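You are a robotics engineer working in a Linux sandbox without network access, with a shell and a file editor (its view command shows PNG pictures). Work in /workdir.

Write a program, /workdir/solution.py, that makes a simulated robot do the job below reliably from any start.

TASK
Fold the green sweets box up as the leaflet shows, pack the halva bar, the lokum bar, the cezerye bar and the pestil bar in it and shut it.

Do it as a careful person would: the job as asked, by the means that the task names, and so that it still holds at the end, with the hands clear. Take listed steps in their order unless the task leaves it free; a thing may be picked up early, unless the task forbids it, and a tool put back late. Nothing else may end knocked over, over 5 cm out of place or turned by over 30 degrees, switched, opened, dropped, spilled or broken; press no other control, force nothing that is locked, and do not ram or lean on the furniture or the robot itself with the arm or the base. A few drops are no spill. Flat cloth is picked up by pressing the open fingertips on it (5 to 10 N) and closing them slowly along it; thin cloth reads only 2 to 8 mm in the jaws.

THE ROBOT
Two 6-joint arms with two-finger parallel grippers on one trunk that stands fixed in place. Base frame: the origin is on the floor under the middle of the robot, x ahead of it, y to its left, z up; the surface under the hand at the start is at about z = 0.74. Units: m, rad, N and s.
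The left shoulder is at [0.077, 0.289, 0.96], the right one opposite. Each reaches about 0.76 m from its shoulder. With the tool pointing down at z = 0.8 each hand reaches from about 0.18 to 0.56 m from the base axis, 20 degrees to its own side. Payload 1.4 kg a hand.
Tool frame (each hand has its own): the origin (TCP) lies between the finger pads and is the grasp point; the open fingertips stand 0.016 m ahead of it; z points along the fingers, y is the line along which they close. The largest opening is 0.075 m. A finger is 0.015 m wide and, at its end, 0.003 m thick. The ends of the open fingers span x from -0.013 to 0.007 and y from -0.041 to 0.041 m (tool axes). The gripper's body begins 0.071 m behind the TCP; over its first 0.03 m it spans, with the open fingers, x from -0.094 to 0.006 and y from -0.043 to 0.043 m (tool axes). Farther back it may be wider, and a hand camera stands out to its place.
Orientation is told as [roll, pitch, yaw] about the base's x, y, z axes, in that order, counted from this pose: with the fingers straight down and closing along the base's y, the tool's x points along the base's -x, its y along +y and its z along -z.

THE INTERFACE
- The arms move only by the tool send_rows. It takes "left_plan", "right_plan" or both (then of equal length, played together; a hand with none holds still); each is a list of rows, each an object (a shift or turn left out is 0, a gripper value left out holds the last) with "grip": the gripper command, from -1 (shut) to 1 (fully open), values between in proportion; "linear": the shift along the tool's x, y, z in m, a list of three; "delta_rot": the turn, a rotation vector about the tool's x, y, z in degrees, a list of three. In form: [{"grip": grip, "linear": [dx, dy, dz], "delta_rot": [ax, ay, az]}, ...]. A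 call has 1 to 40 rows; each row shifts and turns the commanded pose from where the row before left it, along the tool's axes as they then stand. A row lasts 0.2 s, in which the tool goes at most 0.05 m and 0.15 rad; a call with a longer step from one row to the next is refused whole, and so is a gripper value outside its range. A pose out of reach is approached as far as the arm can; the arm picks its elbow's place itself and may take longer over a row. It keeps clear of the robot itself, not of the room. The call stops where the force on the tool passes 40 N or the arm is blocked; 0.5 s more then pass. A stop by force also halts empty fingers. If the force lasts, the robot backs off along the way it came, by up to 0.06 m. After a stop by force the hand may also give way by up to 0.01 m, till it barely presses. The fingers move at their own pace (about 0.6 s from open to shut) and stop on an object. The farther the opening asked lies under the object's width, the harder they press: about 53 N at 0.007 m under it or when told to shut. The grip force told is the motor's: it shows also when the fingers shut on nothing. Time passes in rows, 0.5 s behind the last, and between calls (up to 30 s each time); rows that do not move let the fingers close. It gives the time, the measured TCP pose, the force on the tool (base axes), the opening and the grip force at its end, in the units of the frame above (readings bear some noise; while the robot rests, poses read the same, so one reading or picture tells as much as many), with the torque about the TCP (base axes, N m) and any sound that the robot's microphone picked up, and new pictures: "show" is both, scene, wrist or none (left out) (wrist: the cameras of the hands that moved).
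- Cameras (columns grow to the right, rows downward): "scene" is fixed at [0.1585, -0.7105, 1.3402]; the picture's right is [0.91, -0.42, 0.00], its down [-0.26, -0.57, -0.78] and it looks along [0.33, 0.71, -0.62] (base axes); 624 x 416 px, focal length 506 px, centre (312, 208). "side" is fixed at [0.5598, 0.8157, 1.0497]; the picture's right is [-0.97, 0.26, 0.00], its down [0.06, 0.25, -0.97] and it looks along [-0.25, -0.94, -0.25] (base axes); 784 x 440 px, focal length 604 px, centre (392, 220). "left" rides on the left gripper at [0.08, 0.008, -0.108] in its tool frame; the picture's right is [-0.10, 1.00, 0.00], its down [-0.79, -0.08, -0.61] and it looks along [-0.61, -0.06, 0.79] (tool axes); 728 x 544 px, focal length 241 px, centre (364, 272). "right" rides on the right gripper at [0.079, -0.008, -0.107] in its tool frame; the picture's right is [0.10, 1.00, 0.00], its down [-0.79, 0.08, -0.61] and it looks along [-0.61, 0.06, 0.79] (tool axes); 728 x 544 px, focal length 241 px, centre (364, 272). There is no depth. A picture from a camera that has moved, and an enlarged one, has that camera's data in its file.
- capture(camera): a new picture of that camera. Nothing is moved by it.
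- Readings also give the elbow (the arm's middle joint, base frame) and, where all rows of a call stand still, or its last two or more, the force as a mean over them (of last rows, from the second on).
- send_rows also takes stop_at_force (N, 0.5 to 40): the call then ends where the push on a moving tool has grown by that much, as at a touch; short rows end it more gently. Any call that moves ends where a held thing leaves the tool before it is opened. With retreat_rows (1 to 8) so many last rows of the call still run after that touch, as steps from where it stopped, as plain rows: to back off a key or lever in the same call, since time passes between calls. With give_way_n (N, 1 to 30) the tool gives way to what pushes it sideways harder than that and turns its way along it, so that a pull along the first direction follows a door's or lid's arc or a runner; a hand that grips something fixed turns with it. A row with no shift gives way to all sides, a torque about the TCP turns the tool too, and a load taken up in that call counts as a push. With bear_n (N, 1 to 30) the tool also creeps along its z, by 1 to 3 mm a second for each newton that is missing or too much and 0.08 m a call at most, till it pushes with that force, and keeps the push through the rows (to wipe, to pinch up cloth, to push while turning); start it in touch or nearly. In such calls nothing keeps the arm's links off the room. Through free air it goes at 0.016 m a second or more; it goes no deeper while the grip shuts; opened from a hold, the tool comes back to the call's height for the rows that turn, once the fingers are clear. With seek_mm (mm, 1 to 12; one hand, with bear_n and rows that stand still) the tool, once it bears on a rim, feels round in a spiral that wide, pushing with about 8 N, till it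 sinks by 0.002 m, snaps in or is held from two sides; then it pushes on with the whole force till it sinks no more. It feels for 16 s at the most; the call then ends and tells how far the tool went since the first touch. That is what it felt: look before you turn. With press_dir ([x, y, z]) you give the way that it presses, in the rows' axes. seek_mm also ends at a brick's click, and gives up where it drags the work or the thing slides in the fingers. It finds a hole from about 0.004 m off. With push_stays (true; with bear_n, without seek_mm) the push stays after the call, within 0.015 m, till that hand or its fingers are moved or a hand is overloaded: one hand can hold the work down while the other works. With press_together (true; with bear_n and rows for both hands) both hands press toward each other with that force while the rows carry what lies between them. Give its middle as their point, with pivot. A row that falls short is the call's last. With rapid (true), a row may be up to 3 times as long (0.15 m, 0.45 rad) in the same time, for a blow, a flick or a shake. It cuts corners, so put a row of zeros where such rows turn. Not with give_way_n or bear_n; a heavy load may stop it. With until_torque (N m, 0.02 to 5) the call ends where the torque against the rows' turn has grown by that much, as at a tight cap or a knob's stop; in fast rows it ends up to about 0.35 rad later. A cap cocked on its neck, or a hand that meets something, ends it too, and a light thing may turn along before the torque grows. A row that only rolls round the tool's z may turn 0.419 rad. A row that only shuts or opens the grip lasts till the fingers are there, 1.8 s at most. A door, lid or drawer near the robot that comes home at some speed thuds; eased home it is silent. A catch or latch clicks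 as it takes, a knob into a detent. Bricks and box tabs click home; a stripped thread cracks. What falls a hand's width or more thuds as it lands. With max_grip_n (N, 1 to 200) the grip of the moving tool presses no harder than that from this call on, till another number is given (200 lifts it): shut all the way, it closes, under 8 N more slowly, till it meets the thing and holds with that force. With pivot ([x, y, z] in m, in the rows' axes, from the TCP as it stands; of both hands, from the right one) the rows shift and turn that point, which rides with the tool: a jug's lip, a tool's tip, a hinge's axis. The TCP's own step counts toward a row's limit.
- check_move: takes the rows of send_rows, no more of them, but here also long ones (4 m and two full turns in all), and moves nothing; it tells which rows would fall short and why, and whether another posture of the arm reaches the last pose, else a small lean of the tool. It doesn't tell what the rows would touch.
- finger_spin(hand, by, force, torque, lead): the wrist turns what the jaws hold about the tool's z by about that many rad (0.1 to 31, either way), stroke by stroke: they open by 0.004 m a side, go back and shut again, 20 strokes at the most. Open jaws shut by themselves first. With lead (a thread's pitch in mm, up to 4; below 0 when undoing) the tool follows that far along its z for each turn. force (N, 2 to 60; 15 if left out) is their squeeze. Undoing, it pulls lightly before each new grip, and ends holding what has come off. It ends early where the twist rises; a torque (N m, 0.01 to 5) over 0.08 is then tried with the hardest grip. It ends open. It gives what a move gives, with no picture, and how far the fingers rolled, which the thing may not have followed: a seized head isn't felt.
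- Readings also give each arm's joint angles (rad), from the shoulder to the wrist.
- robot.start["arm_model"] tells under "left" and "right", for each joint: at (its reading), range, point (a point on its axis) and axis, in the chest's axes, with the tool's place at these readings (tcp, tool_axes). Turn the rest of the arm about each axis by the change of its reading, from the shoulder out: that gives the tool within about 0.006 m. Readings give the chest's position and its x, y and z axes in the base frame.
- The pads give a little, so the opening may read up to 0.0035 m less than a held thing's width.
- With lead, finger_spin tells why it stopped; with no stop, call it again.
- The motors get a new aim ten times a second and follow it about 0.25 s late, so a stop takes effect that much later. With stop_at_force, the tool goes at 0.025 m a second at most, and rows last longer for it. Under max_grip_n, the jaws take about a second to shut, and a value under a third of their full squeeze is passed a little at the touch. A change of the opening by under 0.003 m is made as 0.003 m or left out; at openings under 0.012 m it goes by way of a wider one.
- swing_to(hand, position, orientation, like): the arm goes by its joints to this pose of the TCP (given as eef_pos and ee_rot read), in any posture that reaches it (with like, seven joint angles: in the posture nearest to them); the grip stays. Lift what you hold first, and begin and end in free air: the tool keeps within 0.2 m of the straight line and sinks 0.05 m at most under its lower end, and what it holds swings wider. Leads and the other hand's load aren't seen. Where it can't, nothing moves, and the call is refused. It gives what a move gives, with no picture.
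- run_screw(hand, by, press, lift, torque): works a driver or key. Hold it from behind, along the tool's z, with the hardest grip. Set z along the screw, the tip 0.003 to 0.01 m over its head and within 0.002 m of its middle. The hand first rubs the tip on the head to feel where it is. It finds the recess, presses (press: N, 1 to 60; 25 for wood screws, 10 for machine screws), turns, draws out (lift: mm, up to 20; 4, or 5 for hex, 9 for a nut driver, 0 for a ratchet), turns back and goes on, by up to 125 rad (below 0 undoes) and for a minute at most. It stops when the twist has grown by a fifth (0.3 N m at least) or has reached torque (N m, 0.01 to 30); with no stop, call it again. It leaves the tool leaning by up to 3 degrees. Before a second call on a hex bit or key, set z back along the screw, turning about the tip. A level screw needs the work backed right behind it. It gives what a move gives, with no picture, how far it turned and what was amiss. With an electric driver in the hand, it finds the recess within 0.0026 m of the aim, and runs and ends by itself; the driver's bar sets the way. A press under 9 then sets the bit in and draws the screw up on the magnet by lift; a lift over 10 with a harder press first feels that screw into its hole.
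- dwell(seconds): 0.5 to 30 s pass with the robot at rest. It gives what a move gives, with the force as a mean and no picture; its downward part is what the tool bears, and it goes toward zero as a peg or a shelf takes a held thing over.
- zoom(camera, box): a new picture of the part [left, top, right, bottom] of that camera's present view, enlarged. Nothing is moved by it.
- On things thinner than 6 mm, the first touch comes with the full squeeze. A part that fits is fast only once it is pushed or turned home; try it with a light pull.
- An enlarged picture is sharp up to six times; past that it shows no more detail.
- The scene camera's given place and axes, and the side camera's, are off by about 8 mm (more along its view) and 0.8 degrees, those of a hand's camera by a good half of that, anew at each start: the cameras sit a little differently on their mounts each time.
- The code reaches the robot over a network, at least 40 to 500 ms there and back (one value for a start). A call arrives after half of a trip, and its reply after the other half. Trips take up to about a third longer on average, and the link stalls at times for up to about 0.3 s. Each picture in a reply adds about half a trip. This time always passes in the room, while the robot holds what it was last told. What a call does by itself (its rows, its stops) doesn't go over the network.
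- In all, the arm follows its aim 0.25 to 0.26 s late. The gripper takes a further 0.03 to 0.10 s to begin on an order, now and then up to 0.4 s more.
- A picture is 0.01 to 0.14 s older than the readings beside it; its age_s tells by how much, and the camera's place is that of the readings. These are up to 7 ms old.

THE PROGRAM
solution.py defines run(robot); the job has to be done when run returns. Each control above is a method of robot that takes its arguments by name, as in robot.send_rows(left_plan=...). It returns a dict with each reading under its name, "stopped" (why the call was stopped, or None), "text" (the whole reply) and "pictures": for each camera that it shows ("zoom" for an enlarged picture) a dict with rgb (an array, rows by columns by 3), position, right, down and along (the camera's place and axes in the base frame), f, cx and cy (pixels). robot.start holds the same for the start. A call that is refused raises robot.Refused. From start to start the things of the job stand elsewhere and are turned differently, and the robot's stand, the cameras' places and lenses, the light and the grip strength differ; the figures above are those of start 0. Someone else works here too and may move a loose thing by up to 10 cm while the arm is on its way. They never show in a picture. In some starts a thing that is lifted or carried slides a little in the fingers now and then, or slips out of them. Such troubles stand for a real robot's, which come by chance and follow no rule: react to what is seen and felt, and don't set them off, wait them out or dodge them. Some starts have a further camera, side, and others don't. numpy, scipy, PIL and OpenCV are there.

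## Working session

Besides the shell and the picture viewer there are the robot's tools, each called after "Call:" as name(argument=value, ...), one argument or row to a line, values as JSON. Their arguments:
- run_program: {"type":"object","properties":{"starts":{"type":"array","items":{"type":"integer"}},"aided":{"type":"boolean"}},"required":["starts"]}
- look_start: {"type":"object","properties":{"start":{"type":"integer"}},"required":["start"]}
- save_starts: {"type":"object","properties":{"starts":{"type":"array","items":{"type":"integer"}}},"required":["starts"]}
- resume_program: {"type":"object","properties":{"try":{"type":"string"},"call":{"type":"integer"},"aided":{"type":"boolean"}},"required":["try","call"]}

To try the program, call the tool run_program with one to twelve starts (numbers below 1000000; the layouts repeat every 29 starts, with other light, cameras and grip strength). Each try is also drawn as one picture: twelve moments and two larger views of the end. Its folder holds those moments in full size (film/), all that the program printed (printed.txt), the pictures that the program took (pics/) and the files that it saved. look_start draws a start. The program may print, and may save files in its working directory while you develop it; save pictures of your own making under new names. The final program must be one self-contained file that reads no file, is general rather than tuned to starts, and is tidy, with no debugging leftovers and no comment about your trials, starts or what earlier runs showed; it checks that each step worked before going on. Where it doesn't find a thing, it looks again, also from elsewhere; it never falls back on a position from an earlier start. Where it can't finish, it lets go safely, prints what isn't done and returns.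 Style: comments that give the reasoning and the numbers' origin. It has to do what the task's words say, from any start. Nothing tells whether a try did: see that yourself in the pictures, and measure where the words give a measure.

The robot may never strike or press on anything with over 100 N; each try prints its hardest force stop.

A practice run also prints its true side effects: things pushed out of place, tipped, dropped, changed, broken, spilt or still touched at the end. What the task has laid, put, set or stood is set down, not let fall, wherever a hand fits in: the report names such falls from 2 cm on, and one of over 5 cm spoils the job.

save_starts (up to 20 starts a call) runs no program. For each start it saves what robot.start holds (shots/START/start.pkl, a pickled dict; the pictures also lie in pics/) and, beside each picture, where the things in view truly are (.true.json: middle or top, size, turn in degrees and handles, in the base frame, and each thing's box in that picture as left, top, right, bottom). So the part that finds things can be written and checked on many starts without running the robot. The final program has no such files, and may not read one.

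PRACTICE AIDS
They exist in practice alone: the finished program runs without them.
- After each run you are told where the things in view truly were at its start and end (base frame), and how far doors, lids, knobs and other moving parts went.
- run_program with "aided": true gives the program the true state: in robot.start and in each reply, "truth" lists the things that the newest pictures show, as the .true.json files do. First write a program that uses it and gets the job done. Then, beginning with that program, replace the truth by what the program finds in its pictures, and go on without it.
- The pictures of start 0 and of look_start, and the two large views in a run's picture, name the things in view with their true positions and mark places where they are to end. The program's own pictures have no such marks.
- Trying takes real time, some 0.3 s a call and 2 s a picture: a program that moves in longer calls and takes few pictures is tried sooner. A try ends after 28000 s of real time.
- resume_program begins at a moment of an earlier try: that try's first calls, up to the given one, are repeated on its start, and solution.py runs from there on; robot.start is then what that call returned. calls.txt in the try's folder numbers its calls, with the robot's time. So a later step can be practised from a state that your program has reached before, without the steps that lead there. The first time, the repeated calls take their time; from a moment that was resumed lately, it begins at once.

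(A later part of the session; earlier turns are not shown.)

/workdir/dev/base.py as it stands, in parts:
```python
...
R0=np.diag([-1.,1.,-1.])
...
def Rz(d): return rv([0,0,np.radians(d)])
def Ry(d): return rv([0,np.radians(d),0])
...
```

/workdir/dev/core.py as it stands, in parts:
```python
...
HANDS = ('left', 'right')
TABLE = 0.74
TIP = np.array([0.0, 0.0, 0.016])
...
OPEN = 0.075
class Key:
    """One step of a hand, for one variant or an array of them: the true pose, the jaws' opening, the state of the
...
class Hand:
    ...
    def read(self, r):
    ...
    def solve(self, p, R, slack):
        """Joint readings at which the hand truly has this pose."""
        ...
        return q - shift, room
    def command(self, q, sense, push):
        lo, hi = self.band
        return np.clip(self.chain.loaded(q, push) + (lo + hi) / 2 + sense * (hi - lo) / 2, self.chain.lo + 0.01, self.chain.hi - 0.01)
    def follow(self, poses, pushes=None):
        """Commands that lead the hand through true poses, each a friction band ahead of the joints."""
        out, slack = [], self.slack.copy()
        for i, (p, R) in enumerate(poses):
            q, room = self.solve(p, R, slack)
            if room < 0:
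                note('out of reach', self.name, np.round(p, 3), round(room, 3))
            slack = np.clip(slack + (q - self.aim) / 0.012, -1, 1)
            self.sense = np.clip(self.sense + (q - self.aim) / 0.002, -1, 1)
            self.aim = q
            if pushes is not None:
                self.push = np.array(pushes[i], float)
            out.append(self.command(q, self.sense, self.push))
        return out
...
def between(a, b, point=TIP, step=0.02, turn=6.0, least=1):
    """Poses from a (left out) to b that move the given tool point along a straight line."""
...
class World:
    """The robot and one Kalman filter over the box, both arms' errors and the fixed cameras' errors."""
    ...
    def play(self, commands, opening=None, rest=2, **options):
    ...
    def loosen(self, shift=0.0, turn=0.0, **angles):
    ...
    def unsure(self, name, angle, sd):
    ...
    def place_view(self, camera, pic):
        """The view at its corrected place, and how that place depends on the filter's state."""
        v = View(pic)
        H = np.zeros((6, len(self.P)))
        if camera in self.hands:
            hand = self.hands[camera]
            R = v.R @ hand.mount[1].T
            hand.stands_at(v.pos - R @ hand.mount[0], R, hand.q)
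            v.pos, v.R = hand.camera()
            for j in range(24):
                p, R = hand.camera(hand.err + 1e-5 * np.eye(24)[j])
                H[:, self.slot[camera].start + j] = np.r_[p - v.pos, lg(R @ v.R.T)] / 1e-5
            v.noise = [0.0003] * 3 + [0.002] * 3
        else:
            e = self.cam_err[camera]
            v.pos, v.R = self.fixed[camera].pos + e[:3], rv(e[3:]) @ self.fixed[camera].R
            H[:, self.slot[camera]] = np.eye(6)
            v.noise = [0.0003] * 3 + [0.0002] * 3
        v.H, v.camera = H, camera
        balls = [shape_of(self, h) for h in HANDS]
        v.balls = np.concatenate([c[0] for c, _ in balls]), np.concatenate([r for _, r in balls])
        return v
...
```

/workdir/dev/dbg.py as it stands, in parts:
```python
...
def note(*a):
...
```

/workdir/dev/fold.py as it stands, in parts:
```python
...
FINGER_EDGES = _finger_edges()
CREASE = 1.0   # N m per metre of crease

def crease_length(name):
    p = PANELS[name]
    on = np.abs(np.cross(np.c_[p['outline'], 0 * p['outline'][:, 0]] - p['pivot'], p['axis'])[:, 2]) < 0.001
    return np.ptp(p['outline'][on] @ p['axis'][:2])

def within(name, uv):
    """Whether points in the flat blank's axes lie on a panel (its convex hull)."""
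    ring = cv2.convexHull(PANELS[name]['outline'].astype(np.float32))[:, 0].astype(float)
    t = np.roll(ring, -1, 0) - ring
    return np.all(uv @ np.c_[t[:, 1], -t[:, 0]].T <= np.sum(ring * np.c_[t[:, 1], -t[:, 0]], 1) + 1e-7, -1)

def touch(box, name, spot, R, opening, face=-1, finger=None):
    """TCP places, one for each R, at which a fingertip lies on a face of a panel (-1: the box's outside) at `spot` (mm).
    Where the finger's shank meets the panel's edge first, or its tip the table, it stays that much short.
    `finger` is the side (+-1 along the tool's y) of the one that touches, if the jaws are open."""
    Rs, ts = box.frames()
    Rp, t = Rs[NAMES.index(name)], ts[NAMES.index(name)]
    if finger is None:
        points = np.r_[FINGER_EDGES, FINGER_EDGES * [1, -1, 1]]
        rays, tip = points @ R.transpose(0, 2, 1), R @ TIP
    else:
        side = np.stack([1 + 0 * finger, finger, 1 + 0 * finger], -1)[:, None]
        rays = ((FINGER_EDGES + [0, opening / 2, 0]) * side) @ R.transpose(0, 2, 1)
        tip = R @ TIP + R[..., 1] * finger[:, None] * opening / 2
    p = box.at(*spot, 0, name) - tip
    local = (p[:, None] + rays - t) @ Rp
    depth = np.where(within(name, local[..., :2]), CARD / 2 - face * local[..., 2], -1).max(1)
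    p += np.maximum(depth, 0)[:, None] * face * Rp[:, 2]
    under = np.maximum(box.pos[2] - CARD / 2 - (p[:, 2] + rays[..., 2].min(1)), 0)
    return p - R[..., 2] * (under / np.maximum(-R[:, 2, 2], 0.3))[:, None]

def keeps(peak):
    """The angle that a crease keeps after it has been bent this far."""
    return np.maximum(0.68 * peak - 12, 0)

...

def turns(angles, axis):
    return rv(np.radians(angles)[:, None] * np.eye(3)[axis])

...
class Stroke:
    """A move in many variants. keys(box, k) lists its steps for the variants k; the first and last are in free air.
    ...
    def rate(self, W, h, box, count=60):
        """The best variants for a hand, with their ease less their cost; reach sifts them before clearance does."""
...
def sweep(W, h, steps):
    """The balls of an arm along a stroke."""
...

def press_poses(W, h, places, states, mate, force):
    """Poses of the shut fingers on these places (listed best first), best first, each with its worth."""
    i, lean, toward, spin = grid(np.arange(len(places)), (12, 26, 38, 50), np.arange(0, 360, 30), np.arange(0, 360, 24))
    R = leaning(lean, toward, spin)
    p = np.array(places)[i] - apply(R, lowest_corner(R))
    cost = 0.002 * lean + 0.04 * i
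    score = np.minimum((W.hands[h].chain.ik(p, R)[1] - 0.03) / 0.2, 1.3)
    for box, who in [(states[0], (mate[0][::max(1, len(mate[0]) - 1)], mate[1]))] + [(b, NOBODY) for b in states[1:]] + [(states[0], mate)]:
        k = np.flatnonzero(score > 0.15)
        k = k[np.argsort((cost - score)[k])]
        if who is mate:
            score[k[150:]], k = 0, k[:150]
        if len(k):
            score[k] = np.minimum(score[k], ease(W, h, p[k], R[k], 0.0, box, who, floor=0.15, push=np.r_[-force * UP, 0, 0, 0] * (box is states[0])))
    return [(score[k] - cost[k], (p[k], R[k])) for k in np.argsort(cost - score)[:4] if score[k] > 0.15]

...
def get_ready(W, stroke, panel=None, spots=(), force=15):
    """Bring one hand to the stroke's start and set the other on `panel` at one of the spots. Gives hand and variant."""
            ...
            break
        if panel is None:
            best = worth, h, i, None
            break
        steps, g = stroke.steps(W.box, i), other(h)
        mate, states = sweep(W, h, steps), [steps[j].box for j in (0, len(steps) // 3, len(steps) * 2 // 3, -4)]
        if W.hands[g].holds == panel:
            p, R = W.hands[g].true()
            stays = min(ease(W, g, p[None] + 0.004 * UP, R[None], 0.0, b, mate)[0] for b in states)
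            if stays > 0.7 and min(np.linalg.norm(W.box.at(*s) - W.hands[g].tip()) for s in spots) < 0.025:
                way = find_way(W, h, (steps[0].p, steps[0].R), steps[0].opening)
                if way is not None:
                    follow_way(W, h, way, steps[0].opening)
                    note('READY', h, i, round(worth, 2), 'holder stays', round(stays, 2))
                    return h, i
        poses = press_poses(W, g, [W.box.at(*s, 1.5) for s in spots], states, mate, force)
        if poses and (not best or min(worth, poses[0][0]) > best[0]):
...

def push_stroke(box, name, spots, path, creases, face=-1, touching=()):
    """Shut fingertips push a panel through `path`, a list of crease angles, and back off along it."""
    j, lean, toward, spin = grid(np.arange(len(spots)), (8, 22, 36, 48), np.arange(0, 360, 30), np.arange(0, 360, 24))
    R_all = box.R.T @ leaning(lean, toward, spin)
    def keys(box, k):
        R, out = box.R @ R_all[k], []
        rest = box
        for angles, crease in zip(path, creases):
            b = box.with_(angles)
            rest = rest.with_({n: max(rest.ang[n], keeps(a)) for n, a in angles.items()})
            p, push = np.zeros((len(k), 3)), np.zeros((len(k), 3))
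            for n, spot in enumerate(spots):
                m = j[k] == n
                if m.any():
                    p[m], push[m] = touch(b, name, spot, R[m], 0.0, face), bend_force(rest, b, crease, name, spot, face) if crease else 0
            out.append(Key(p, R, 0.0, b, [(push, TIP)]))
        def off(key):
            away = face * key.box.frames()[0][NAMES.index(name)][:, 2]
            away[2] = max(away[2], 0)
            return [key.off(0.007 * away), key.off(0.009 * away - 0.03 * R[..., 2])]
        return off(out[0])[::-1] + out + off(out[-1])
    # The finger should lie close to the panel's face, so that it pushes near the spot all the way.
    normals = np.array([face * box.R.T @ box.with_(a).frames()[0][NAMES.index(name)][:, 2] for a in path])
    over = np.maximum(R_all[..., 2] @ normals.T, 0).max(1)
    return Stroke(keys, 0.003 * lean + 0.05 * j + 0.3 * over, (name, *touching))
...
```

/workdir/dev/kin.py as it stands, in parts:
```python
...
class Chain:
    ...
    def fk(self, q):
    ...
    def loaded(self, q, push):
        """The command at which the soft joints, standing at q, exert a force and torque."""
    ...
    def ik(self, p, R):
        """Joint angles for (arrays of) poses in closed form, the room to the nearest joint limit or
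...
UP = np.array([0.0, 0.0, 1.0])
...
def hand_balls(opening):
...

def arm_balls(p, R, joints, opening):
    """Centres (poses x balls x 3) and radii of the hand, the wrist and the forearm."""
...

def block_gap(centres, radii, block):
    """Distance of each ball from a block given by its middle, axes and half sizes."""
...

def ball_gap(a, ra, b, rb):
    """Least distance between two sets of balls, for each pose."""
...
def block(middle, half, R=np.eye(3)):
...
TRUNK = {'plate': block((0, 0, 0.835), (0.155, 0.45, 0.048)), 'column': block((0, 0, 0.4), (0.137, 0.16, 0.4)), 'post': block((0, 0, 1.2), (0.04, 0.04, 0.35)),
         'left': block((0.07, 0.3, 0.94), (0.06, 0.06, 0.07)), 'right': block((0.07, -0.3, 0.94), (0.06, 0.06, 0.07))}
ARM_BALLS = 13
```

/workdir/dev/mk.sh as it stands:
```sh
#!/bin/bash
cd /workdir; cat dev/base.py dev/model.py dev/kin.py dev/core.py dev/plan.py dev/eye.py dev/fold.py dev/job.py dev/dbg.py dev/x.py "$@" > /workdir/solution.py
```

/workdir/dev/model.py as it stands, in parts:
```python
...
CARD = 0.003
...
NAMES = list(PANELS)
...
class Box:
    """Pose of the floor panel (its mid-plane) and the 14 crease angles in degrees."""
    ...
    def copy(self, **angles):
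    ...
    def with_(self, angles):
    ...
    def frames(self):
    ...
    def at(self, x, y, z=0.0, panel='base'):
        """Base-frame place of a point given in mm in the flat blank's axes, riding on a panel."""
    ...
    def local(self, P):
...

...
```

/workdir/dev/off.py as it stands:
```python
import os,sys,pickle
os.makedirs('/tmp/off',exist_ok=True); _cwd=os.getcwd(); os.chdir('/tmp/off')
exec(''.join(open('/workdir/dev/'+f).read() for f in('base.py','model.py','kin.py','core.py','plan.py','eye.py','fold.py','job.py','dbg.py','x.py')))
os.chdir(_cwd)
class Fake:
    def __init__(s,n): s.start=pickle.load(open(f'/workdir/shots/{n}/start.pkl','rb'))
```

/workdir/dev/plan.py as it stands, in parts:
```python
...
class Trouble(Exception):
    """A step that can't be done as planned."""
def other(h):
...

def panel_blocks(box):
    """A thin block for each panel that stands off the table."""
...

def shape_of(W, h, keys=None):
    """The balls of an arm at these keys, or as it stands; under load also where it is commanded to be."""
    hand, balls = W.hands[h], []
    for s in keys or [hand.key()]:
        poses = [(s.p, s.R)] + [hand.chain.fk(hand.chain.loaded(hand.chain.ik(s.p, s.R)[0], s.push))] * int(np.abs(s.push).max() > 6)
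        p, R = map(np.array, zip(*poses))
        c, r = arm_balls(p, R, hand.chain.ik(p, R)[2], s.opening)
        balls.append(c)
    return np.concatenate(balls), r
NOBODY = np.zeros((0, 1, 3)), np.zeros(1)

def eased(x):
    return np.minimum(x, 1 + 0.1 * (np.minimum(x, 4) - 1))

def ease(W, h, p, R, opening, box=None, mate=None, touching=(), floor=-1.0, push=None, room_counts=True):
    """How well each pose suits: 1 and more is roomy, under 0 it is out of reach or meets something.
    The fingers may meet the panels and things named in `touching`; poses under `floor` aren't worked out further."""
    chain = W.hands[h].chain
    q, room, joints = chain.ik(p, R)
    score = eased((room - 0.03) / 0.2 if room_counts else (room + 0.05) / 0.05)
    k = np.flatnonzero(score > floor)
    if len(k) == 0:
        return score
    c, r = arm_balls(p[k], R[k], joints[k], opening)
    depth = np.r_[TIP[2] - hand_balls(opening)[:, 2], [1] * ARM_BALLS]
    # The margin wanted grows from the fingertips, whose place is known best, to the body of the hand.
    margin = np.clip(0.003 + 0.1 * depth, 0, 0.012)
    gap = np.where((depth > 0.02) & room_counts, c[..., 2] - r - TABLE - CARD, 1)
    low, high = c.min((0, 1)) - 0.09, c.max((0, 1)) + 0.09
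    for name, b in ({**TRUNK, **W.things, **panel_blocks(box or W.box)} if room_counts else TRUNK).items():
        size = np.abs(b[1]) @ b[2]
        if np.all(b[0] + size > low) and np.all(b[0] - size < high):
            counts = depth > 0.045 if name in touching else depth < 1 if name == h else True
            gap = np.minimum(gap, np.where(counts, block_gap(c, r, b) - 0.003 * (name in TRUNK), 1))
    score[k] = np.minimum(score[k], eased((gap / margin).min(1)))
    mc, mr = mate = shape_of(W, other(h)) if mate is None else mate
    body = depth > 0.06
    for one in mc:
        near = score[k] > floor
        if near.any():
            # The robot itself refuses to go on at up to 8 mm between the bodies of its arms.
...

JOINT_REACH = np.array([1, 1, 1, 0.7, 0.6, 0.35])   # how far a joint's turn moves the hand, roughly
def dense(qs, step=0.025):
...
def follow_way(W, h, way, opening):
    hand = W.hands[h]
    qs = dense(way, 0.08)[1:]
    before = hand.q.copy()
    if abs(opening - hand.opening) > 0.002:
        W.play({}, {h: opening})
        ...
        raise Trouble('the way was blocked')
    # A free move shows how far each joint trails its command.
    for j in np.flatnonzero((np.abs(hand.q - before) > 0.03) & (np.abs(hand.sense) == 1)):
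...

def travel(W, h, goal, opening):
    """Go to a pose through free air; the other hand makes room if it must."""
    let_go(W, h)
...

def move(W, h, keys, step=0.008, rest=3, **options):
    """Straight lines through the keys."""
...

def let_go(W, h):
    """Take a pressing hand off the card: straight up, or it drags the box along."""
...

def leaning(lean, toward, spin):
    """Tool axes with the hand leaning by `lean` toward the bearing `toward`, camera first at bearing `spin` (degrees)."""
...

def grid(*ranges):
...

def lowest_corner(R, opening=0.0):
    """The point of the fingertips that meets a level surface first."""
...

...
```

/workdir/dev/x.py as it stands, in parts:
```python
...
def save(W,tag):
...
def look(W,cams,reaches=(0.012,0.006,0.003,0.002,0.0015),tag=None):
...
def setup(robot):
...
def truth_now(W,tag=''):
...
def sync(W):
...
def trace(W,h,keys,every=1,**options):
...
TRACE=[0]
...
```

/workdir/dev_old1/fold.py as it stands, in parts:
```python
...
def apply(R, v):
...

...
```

```bash
cd /workdir; python3 - <<'E'
s=open('dev/core.py').read()
s=s.replace('''    def command(self, q, sense, push):
        lo, hi = self.band
        return np.clip(self.chain.loaded(q, push) + (lo + hi) / 2 + sense * (hi - lo) / 2, self.chain.lo + 0.01, self.chain.hi - 0.01)
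''','''    def command(self, q, sense, push):
        lo, hi = self.band
        q = self.chain.loaded(q, push) if np.any(push) else q
        return np.clip(q + (lo + hi) / 2 + sense * (hi - lo) / 2, self.chain.lo + 0.01, self.chain.hi - 0.01)
    def told(self, p, R, push):
        """Roughly the pose that is commanded when the hand truly has this one."""
        return self.chain.fk(self.command(self.solve(p, R, 0)[0], 0, push))
    def learn(self, before):
        """A move against next to no force shows how far each joint trails its command."""
        miss = self.aim - self.q
        for j in np.flatnonzero((np.abs(self.sense) == 1) & (((self.q - before) * self.sense > 0.004) | (miss * self.sense > 0))):
            self.band[int(self.sense[j] > 0), j] += 0.5 * np.clip(miss[j], -0.012, 0.012)
        middle, half = np.clip(self.band.mean(0), -0.04, 0.04), np.clip((self.band[1] - self.band[0]) / 2, 0.002, 0.05)
        self.band = np.array([middle - half, middle + half])
''')
s=s.replace('''    def follow(self, poses, pushes=None):
        """Commands that lead the hand through true poses, each a friction band ahead of the joints."""
        out, slack = [], self.slack.copy()
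''','''    def follow(self, poses, pushes):
        """Commands that lead the hand through true poses, each a friction band ahead of the joints."""
        out, slack = [], self.slack.copy()
        if not np.any(self.push):
            self.aim = self.q
''').replace('''            if pushes is not None:
                self.push = np.array(pushes[i], float)
''','''            self.push = np.array(pushes[i], float)
''')
s=s.replace("""balls = [shape_of(self, h) for h in HANDS]
        v.balls = np.concatenate([c[0] for c, _ in balls]), np.concatenate([r for _, r in balls])""","""balls = [shape_of(self, h) for h in HANDS]
        v.balls = np.concatenate([b[0][0] for b in balls]), np.concatenate([b[2] for b in balls])""")
open('dev/core.py','w').write(s)

s=open('dev/plan.py').read()
a=s.index("def shape_of("); b=s.index("JOINT_REACH =")
s=s[:a]+'''def shape_of(W, h, keys=None):
    """The balls of an arm at these keys, or as it stands: true centres, commanded centres and radii."""
    hand, true, told = W.hands[h], [], []
    for s in keys or [hand.key()]:
        p, R = map(np.array, zip((s.p, s.R), hand.told(s.p, s.R, s.push) if keys else hand.chain.fk(hand.cmd)))
        c, r = arm_balls(p, R, hand.chain.ik(p, R)[2], s.opening)
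        true.append(c[0]), told.append(c[1])
    return np.array(true), np.array(told), r
NOBODY = [], [], None

def eased(x):
    return np.minimum(x, 1 + 0.1 * (np.minimum(x, 4) - 1))

def ease(W, h, p, R, opening, box=None, mate=None, touching=(), floor=-1.0, push=0.0):
    """How well each pose suits: 1 and more is roomy, under 0 it is out of reach or meets something.
    The fingers may meet the panels and things named in `touching`; poses under `floor` aren't worked out further."""
    hand = W.hands[h]
    mate = shape_of(W, other(h)) if mate is None else mate
    depth = np.r_[TIP[2] - hand_balls(opening)[:, 2], [1] * ARM_BALLS]
    # The margin wanted grows from the fingertips, whose place is known best, to the body of the hand.
    margin = np.clip(0.003 + 0.1 * depth, 0, 0.012)
    some = (depth > 0.06) | (np.arange(len(depth)) % 3 == 0)
    score = np.full(len(p), 2.0)
    # The true pose must clear the room; the commanded one, which the robot checks itself, must clear the robot.
    for told in (0, 1):
        k = np.flatnonzero(score > floor)
        pk, Rk = hand.told(p[k], R[k], np.broadcast_to(push, (len(p), 6))[k]) if told else (p[k], R[k])
        _, room, joints = hand.chain.ik(pk, Rk)
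        score[k] = np.minimum(score[k], eased((room + 0.02) / 0.05 if told else (room - 0.03) / 0.2))
        m = score[k] > floor
        if not m.any():
            break
        k, (c, r) = k[m], arm_balls(pk[m], Rk[m], joints[m], opening)
        gap = np.where(depth > 0.02 + told, c[..., 2] - r - TABLE - CARD, 1)
        low, high = c.min((0, 1)) - 0.09, c.max((0, 1)) + 0.09
        for name, b in (TRUNK if told else {**TRUNK, **W.things, **panel_blocks(box or W.box)}).items():
            size = np.abs(b[1]) @ b[2]
            if np.all(b[0] + size > low) and np.all(b[0] - size < high):
                counts = depth > 0.045 if name in touching else depth < 1 if name == h else True
                gap = np.minimum(gap, np.where(counts, block_gap(c, r, b) - (0.003 if told else -0.004 * (name in TRUNK)), 1))
        score[k] = np.minimum(score[k], eased((gap / margin).min(1)))
        for one in mate[told]:
            m = score[k] > floor
            if m.any():
                gap = ball_gap(c[m][:, some], r[some], one[None, some], mate[2][some])
                score[k[m]] = np.minimum(score[k[m]], eased((gap - 0.005 * told) / 0.012))
    return score

'''+s[b:]
a=s.index("    # A free move shows how far"); b=s.index("def travel(")
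s=s[:a]+"    hand.learn(before)\n\n"+s[b:]
a=s.index("def move("); b=s.index("def let_go")
s=s[:a]+'''def move(W, h, keys, step=0.008, chunk=3, **options):
    """Straight lines through the keys. Where the hand has no load it goes a few rows at a time, making up for its lag."""
    hand = W.hands[h]
    a, rows = hand.key(hand.aim), []
    for b in keys:
        part = between((a.p, a.R), (b.p, b.R), step=step, least=int(abs(b.ask - a.ask) / 0.02) + 1)
        for j, pose in enumerate(part):
            u = (j + 1) / len(part)
            rows.append((pose, a.push + u * (b.push - a.push), a.ask + u * (b.ask - a.ask) if b.ask and a.ask else b.ask))
        a = b
    while rows:
        free = not np.any(rows[0][1])
        n = next((i for i, row in enumerate(rows) if np.any(row[1]) == free or free and i == chunk), len(rows))
        (poses, pushes, widths), rows, before = zip(*rows[:n]), rows[n:], hand.q
        learns = free and not np.any(hand.push)
        if not W.play({h: hand.follow(poses, pushes)}, {h: widths}, rest=1, **options):
            return False
        if learns:
            hand.learn(before)
    return True

def settle(W, h, key, within=0.0015):
    """Repeat a key until the fingertips are there."""
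    for _ in range(3):
        if np.linalg.norm(W.hands[h].tip() - key.p - key.R @ TIP) < within:
            break
        move(W, h, [key])

'''+s[b:]
open('dev/plan.py','w').write(s)

s=open('dev/fold.py').read()
a=s.index("def keeps("); b=s.index("def turns(")
s=s[:a]+'''# A crease bent this far (degrees) ... keeps this much; past about 115 degrees it is crushed and keeps more.
PEAKS, KEPT = (0, 10, 42, 115, 135, 160), (0, 0, 17, 49, 79, 112)
def keeps(peak):
    return np.interp(peak, PEAKS, KEPT)

def peak_for(kept):
    return np.interp(kept, KEPT[1:], PEAKS[1:])

'''+s[b:]
s=s.replace("CREASE = 1.0   # N m per metre of crease\n","")
a=s.index("def crease_length"); b=s.index("def within")
s=s[:a]+s[b:]
s=s.replace("under = np.maximum(box.pos[2] - CARD / 2 - (p","under = np.maximum(box.pos[2] - (p")
s=s.replace("[(states[0], (mate[0][::max(1, len(mate[0]) - 1)], mate[1]))]","[(states[0], (mate[0][::max(1, len(mate[0]) - 1)], [], mate[2]))]")
s=s.replace("push=np.r_[-force * UP, 0, 0, 0] * (box is states[0])))","push=np.r_[-force * UP, 0, 0, 0]))")
s=s.replace("stays = min(ease(W, g, p[None] + 0.004 * UP, R[None], 0.0, b, mate)[0]","stays = min(ease(W, g, p[None] + 0.004 * UP, R[None], 0.0, b, mate, push=W.hands[g].push)[0]")
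a=s.index("def push_stroke(")
s=s[:a]+'''def normal(box, name, face=-1):
    return face * box.frames()[0][NAMES.index(name)][:, 2]

def push_stroke(box, name, spots, path, carry=0.0, face=-1, touching=()):
    """Shut fingertips push a panel through `path`, a list of crease angles. While the panel is low the finger's
    shank carries its edge by friction, pressing along it with the force `carry`."""
    j, lean, toward, spin = grid(np.arange(len(spots)), (8, 22, 36, 48), np.arange(0, 360, 30), np.arange(0, 360, 24))
    R_all = box.R.T @ leaning(lean, toward, spin)
    def keys(box, k):
        R, out, rest = box.R @ R_all[k], [], box
        for angles in path:
            b, p = box.with_(angles), np.zeros((len(k), 3))
            for n in np.unique(j[k]):
                p[j[k] == n] = touch(b, name, spots[n], R[j[k] == n], 0.0, face)
            away = normal(b, name, face)
            along = np.cross(away, np.cross(away, UP))
            force = carry * np.clip((-away[2] - 0.45) / 0.25, 0, 1) * along / max(np.linalg.norm(along), 1e-6)
            out.append(Key(p, R, 0.0, b, [(force, TIP)]))
        def off(key):
            away = normal(key.box, name, face)
            away[2] = max(away[2], 0)
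            away /= np.linalg.norm(away)
            return [key.off(0.007 * away), key.off(0.009 * away - 0.035 * R[..., 2])]
        return off(out[0])[::-1] + out + off(out[-1])
    # The finger should not point away from the panel's face, nor overhang an edge that it is to carry.
    normals = np.array([box.R.T @ normal(box.with_(a), name, face) for a in path])
    cost = 0.003 * lean + 0.05 * j + 0.3 * np.maximum(R_all[..., 2] @ normals.T, 0).max(1)
    if normals[0, 2] < -0.7:
        rays = np.r_[FINGER_EDGES, FINGER_EDGES * [1, -1, 1]] @ R_all.transpose(0, 2, 1)
        height = rays[..., 2] - rays[..., 2].min(1, keepdims=True)
        ahead = -rays[..., :2] @ normals[0, :2] / np.linalg.norm(normals[0, :2])
        ramp = np.degrees(np.arctan2(np.where(height < 0.004, ahead, -1).max(1) - np.where(np.abs(height - 0.018) < 0.002, ahead, -1).max(1), 0.014))
        cost += 0.01 * np.maximum(20 - ramp, 0) + 0.1 * np.maximum(-ramp, 0)
    return Stroke(keys, cost, (name, *touching))

def jaw_axes(out, tilt, side, flip):
    """Tool axes, in the box's, with the jaws closing along the bearing `out`; `tilt` lifts the outer finger."""
    return Rz(out) @ Ry(-tilt) @ turns(side, 0) @ turns(flip, 2) @ R0

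def jaw_tip(out, side, flip, which, opening):
    """The lowest corner of the outer (1) or inner (-1) finger's pad, in tool axes."""
    R = jaw_axes(out, 0, side, flip)
    return np.c_[lowest_corner(R)[:, 0], which * np.sign(R[..., 1] @ Rz(out)[:, 0]) * opening / 2, 0 * side + TIP[2]]

def scoop_stroke(box, shares, name, edges, out, rise, press=12.0, span=0.066):
    """One fingertip presses the card on the table, the other squeezes a panel's cut edge and lifts it by friction
    as the hand tilts. `shares` tells how the bend spreads over the creases between the two."""
    j, side, flip = grid(np.arange(len(edges)), np.arange(-40, 41, 8), (90, -90))
    def keys(box, k):
        o = box.R @ Rz(out)[:, 0]
        def tip(which, w):
            return jaw_tip(out, side[k], flip[k], which, w)
        def edge(b):
            return np.array([b.at(*e, -1.5, name) for e in edges])[j[k]]
        # The inner fingertip stays where it is set down; the outer one starts on the table.
        foot = edge(box) * [1, 1, 0] + (box.pos[2] + CARD / 2) * UP - span * o
        under = edge(box)[0, 2] - (box.pos[2] - CARD / 2)
        def key(b, inner, outer, opening=None):
            d = edge(b)[0] - foot[0]
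            d = np.array([d @ o, d[2]])
            R = box.R @ jaw_axes(out, np.degrees(np.arctan2(d[1], d[0]) - np.arcsin(under / np.linalg.norm(d))), side[k], flip[k])
            w = opening or np.sqrt(d @ d - under ** 2)
            return Key(foot - apply(R, tip(-1, w)), R, w, b, [(-inner * press * UP, tip(-1, w)), (-outer * press * UP, tip(1, w))], opening or 0.0)
        down = key(box, 0.2, 0.15, OPEN)
        steps = [down.off(0.02 * UP), down.off(0.004 * UP), down, key(box, 0.65, 0.35, OPEN)] + [key(box, 0.65, 0.35)] * 4
        for a in np.linspace(0, rise, int(rise / 5) + 1):
            b = box.with_({n: box.ang[n] + share * a for n, share in shares.items()})
            steps.append(key(b, 1, 0))
        rest = box.with_({n: max(keeps(b.ang[n]), box.ang[n]) for n in shares})
        wide = key(b, 0.4, 0, OPEN)
        return steps + [wide, wide.off(0.006 * UP + 0.003 * o, box=rest), wide.off(0.03 * UP + 0.003 * o, box=rest)]
    return Stroke(keys, 0.004 * np.abs(side) + 0.03 * j, (name, *shares))
'''
open('dev/fold.py','w').write(s)
E
cat > dev/job.py <<'E'

# ---------------------------------------------------------------- folding
def perform(W, stroke, panel=None, spots=(), force=10, tail=3, exact=False, **options):
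    h, i = get_ready(W, stroke, panel, spots, force)
    W.loosen(0.002, 1)
    look(W, [h]); sync(W)
    steps = stroke.steps(W.box, i)
    go = (lambda keys: trace(W, h, keys, every=TRACE[0], **options)) if TRACE[0] else lambda keys: move(W, h, keys, **options)
    go(steps[:2])
    settle(W, h, steps[1])
    go(steps[2:-tail])
    if exact:
        settle(W, h, steps[-tail - 1])
    truth_now(W, 'peak')
    go(steps[-tail:])
    return h, steps[-tail - 1].box

def observe(W, guesses):
    for n, (a, sd) in guesses.items():
        W.unsure(n, a, sd)
    W.loosen(0.004, 1.5)
    look(W, [*HANDS, *W.fixed]); sync(W)
    note('  now', ' '.join(f'{k} {v:.1f}' for k, v in W.box.ang.items() if abs(v) > 1))

MIDDLE = [(0, 0), (35, 0), (-35, 0), (0, 30), (0, -30), (60, 20), (-60, 20), (60, -20), (-60, -20)]
def scoop(W, shares, name, edges, out, squeeze=5):
    for _ in range(4):
        if W.box.local(W.box.at(*edges[0], 0, name))[2] > 7.5:
            return
        note('SCOOP', name)
        h, peak = perform(W, scoop_stroke(W.box, shares, name, edges, out, 36), max_grip_n=squeeze)
        observe(W, {n: (keeps(peak.ang[n]), 6) for n in shares})
    raise Trouble('would not lift')

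def bend(W, name, spots, target, panel, holds, carry=3.0):
    a, peak = W.box.ang[name], peak_for(target)
    note('BEND', name, round(a, 1), target, peak)
    path = [*np.linspace(a, peak, int((peak - a) / 12) + 2), *np.linspace(peak, target - 3, 5)[1:]]
    perform(W, push_stroke(W.box, name, spots, [{name: x} for x in path], carry), panel, holds, tail=6, exact=True)
    observe(W, {name: (target, 10)})
E
cat > dev/e21.py <<'E'
def run2(robot):
    W=setup(robot); TRACE[0]=3
    W.things['leaflet']=block((0.66,-0.115,0.873),(0.21,0.0965,0.133),Rz(-100))
    for t,s in (('+',1),('-',-1)):
        n='side'+t
        scoop(W,{n:1},n,[(s*141.5,y) for y in(0,-25,25,-45,45)],90-90*s); save(W,'scooped'+t)
        bend(W,n,[(s*128,y) for y in(0,-35,35)],82,'base',MIDDLE); save(W,n); TRACE[0]=0
    for t,s in (('+',1),('-',-1)):
        bend(W,'fear'+t,[(s*115,-100)],85,'base',MIDDLE)
        bend(W,'bear'+t,[(s*115,97)],85,'base',MIDDLE); save(W,'ears'+t)
E
dev/mk.sh dev/e21.py; cat > /tmp/t.py <<'E'
exec(open('/workdir/dev/off.py').read())
W=World(Fake(20)); W.box=Box((0.354,-0.071,0.7415),Rz(0))
W.things['leaflet']=block((0.66,-0.115,0.873),(0.21,0.0965,0.133),Rz(-100))
def show(st,n):
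    t=time.time(); o=[st.rate(W,h,W.box)[:2] for h in HANDS]; print(n,[[(round(float(x[0]),2),int(x[2])) for x in oo] for oo in o],round(time.time()-t,1))
    _,h,i=max(sum(o,[])); ks=st.steps(W.box,i); t=time.time()
    print('   hold',[round(float(x[0]),2) for x in press_poses(W,other(h),[W.box.at(*s,1.5) for s in MIDDLE],[ks[j].box for j in(0,5,-7)],sweep(W,h,ks),10)],round(time.time()-t,1)); return ks
for s,n in((1,'side+'),(-1,'side-')):
    ks=show(scoop_stroke(W.box,{n:1},n,[(s*141.5,y) for y in(0,-25,25,-45,45)],90-90*s,36),n)
    W.box.ang[n]=14
    ks=show(push_stroke(W.box,n,[(s*128,y) for y in(0,-35,35)],[{n:a} for a in[*np.linspace(14,137,11),120,100,80]],3),n)
    W.box.ang[n]=82
for k in ks: print(W.box.local(k.p+k.R@TIP).round(1),np.round(k.R[:,2],2),k.push[:3].round(2),round(k.box.ang[n]))
for t,s in (('+',1),('-',-1)):
  for n,sp in(('fear'+t,(s*115,-100)),('bear'+t,(s*115,97))):
    show(push_stroke(W.box,n,[sp],[{n:a} for a in[*np.linspace(0,139,11),120,100,80]],3),n); W.box.ang[n]=85
E
python3 /tmp/t.py
```

```text
side+ [[(0.78, 45), (0.74, 89)], [(0.87, 100), (0.83, 10)]] 0.1Traceback (most recent call last):
  File "/tmp/t.py", line 9, in <module>
    ks=show(scoop_stroke(W.box,{n:1},n,[(s*141.5,y) for y in(0,-25,25,-45,45)],90-90*s,36),n)
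  File "/tmp/t.py", line 6, in show
    _,h,i=max(sum(o,[])); ks=st.steps(W.box,i); t=time.time()
                             ~~~~~~~~^^^^^^^^^
  File "<string>", line 911, in steps
  File "<string>", line 347, in one
IndexError: invalid index to scalar variable.
```

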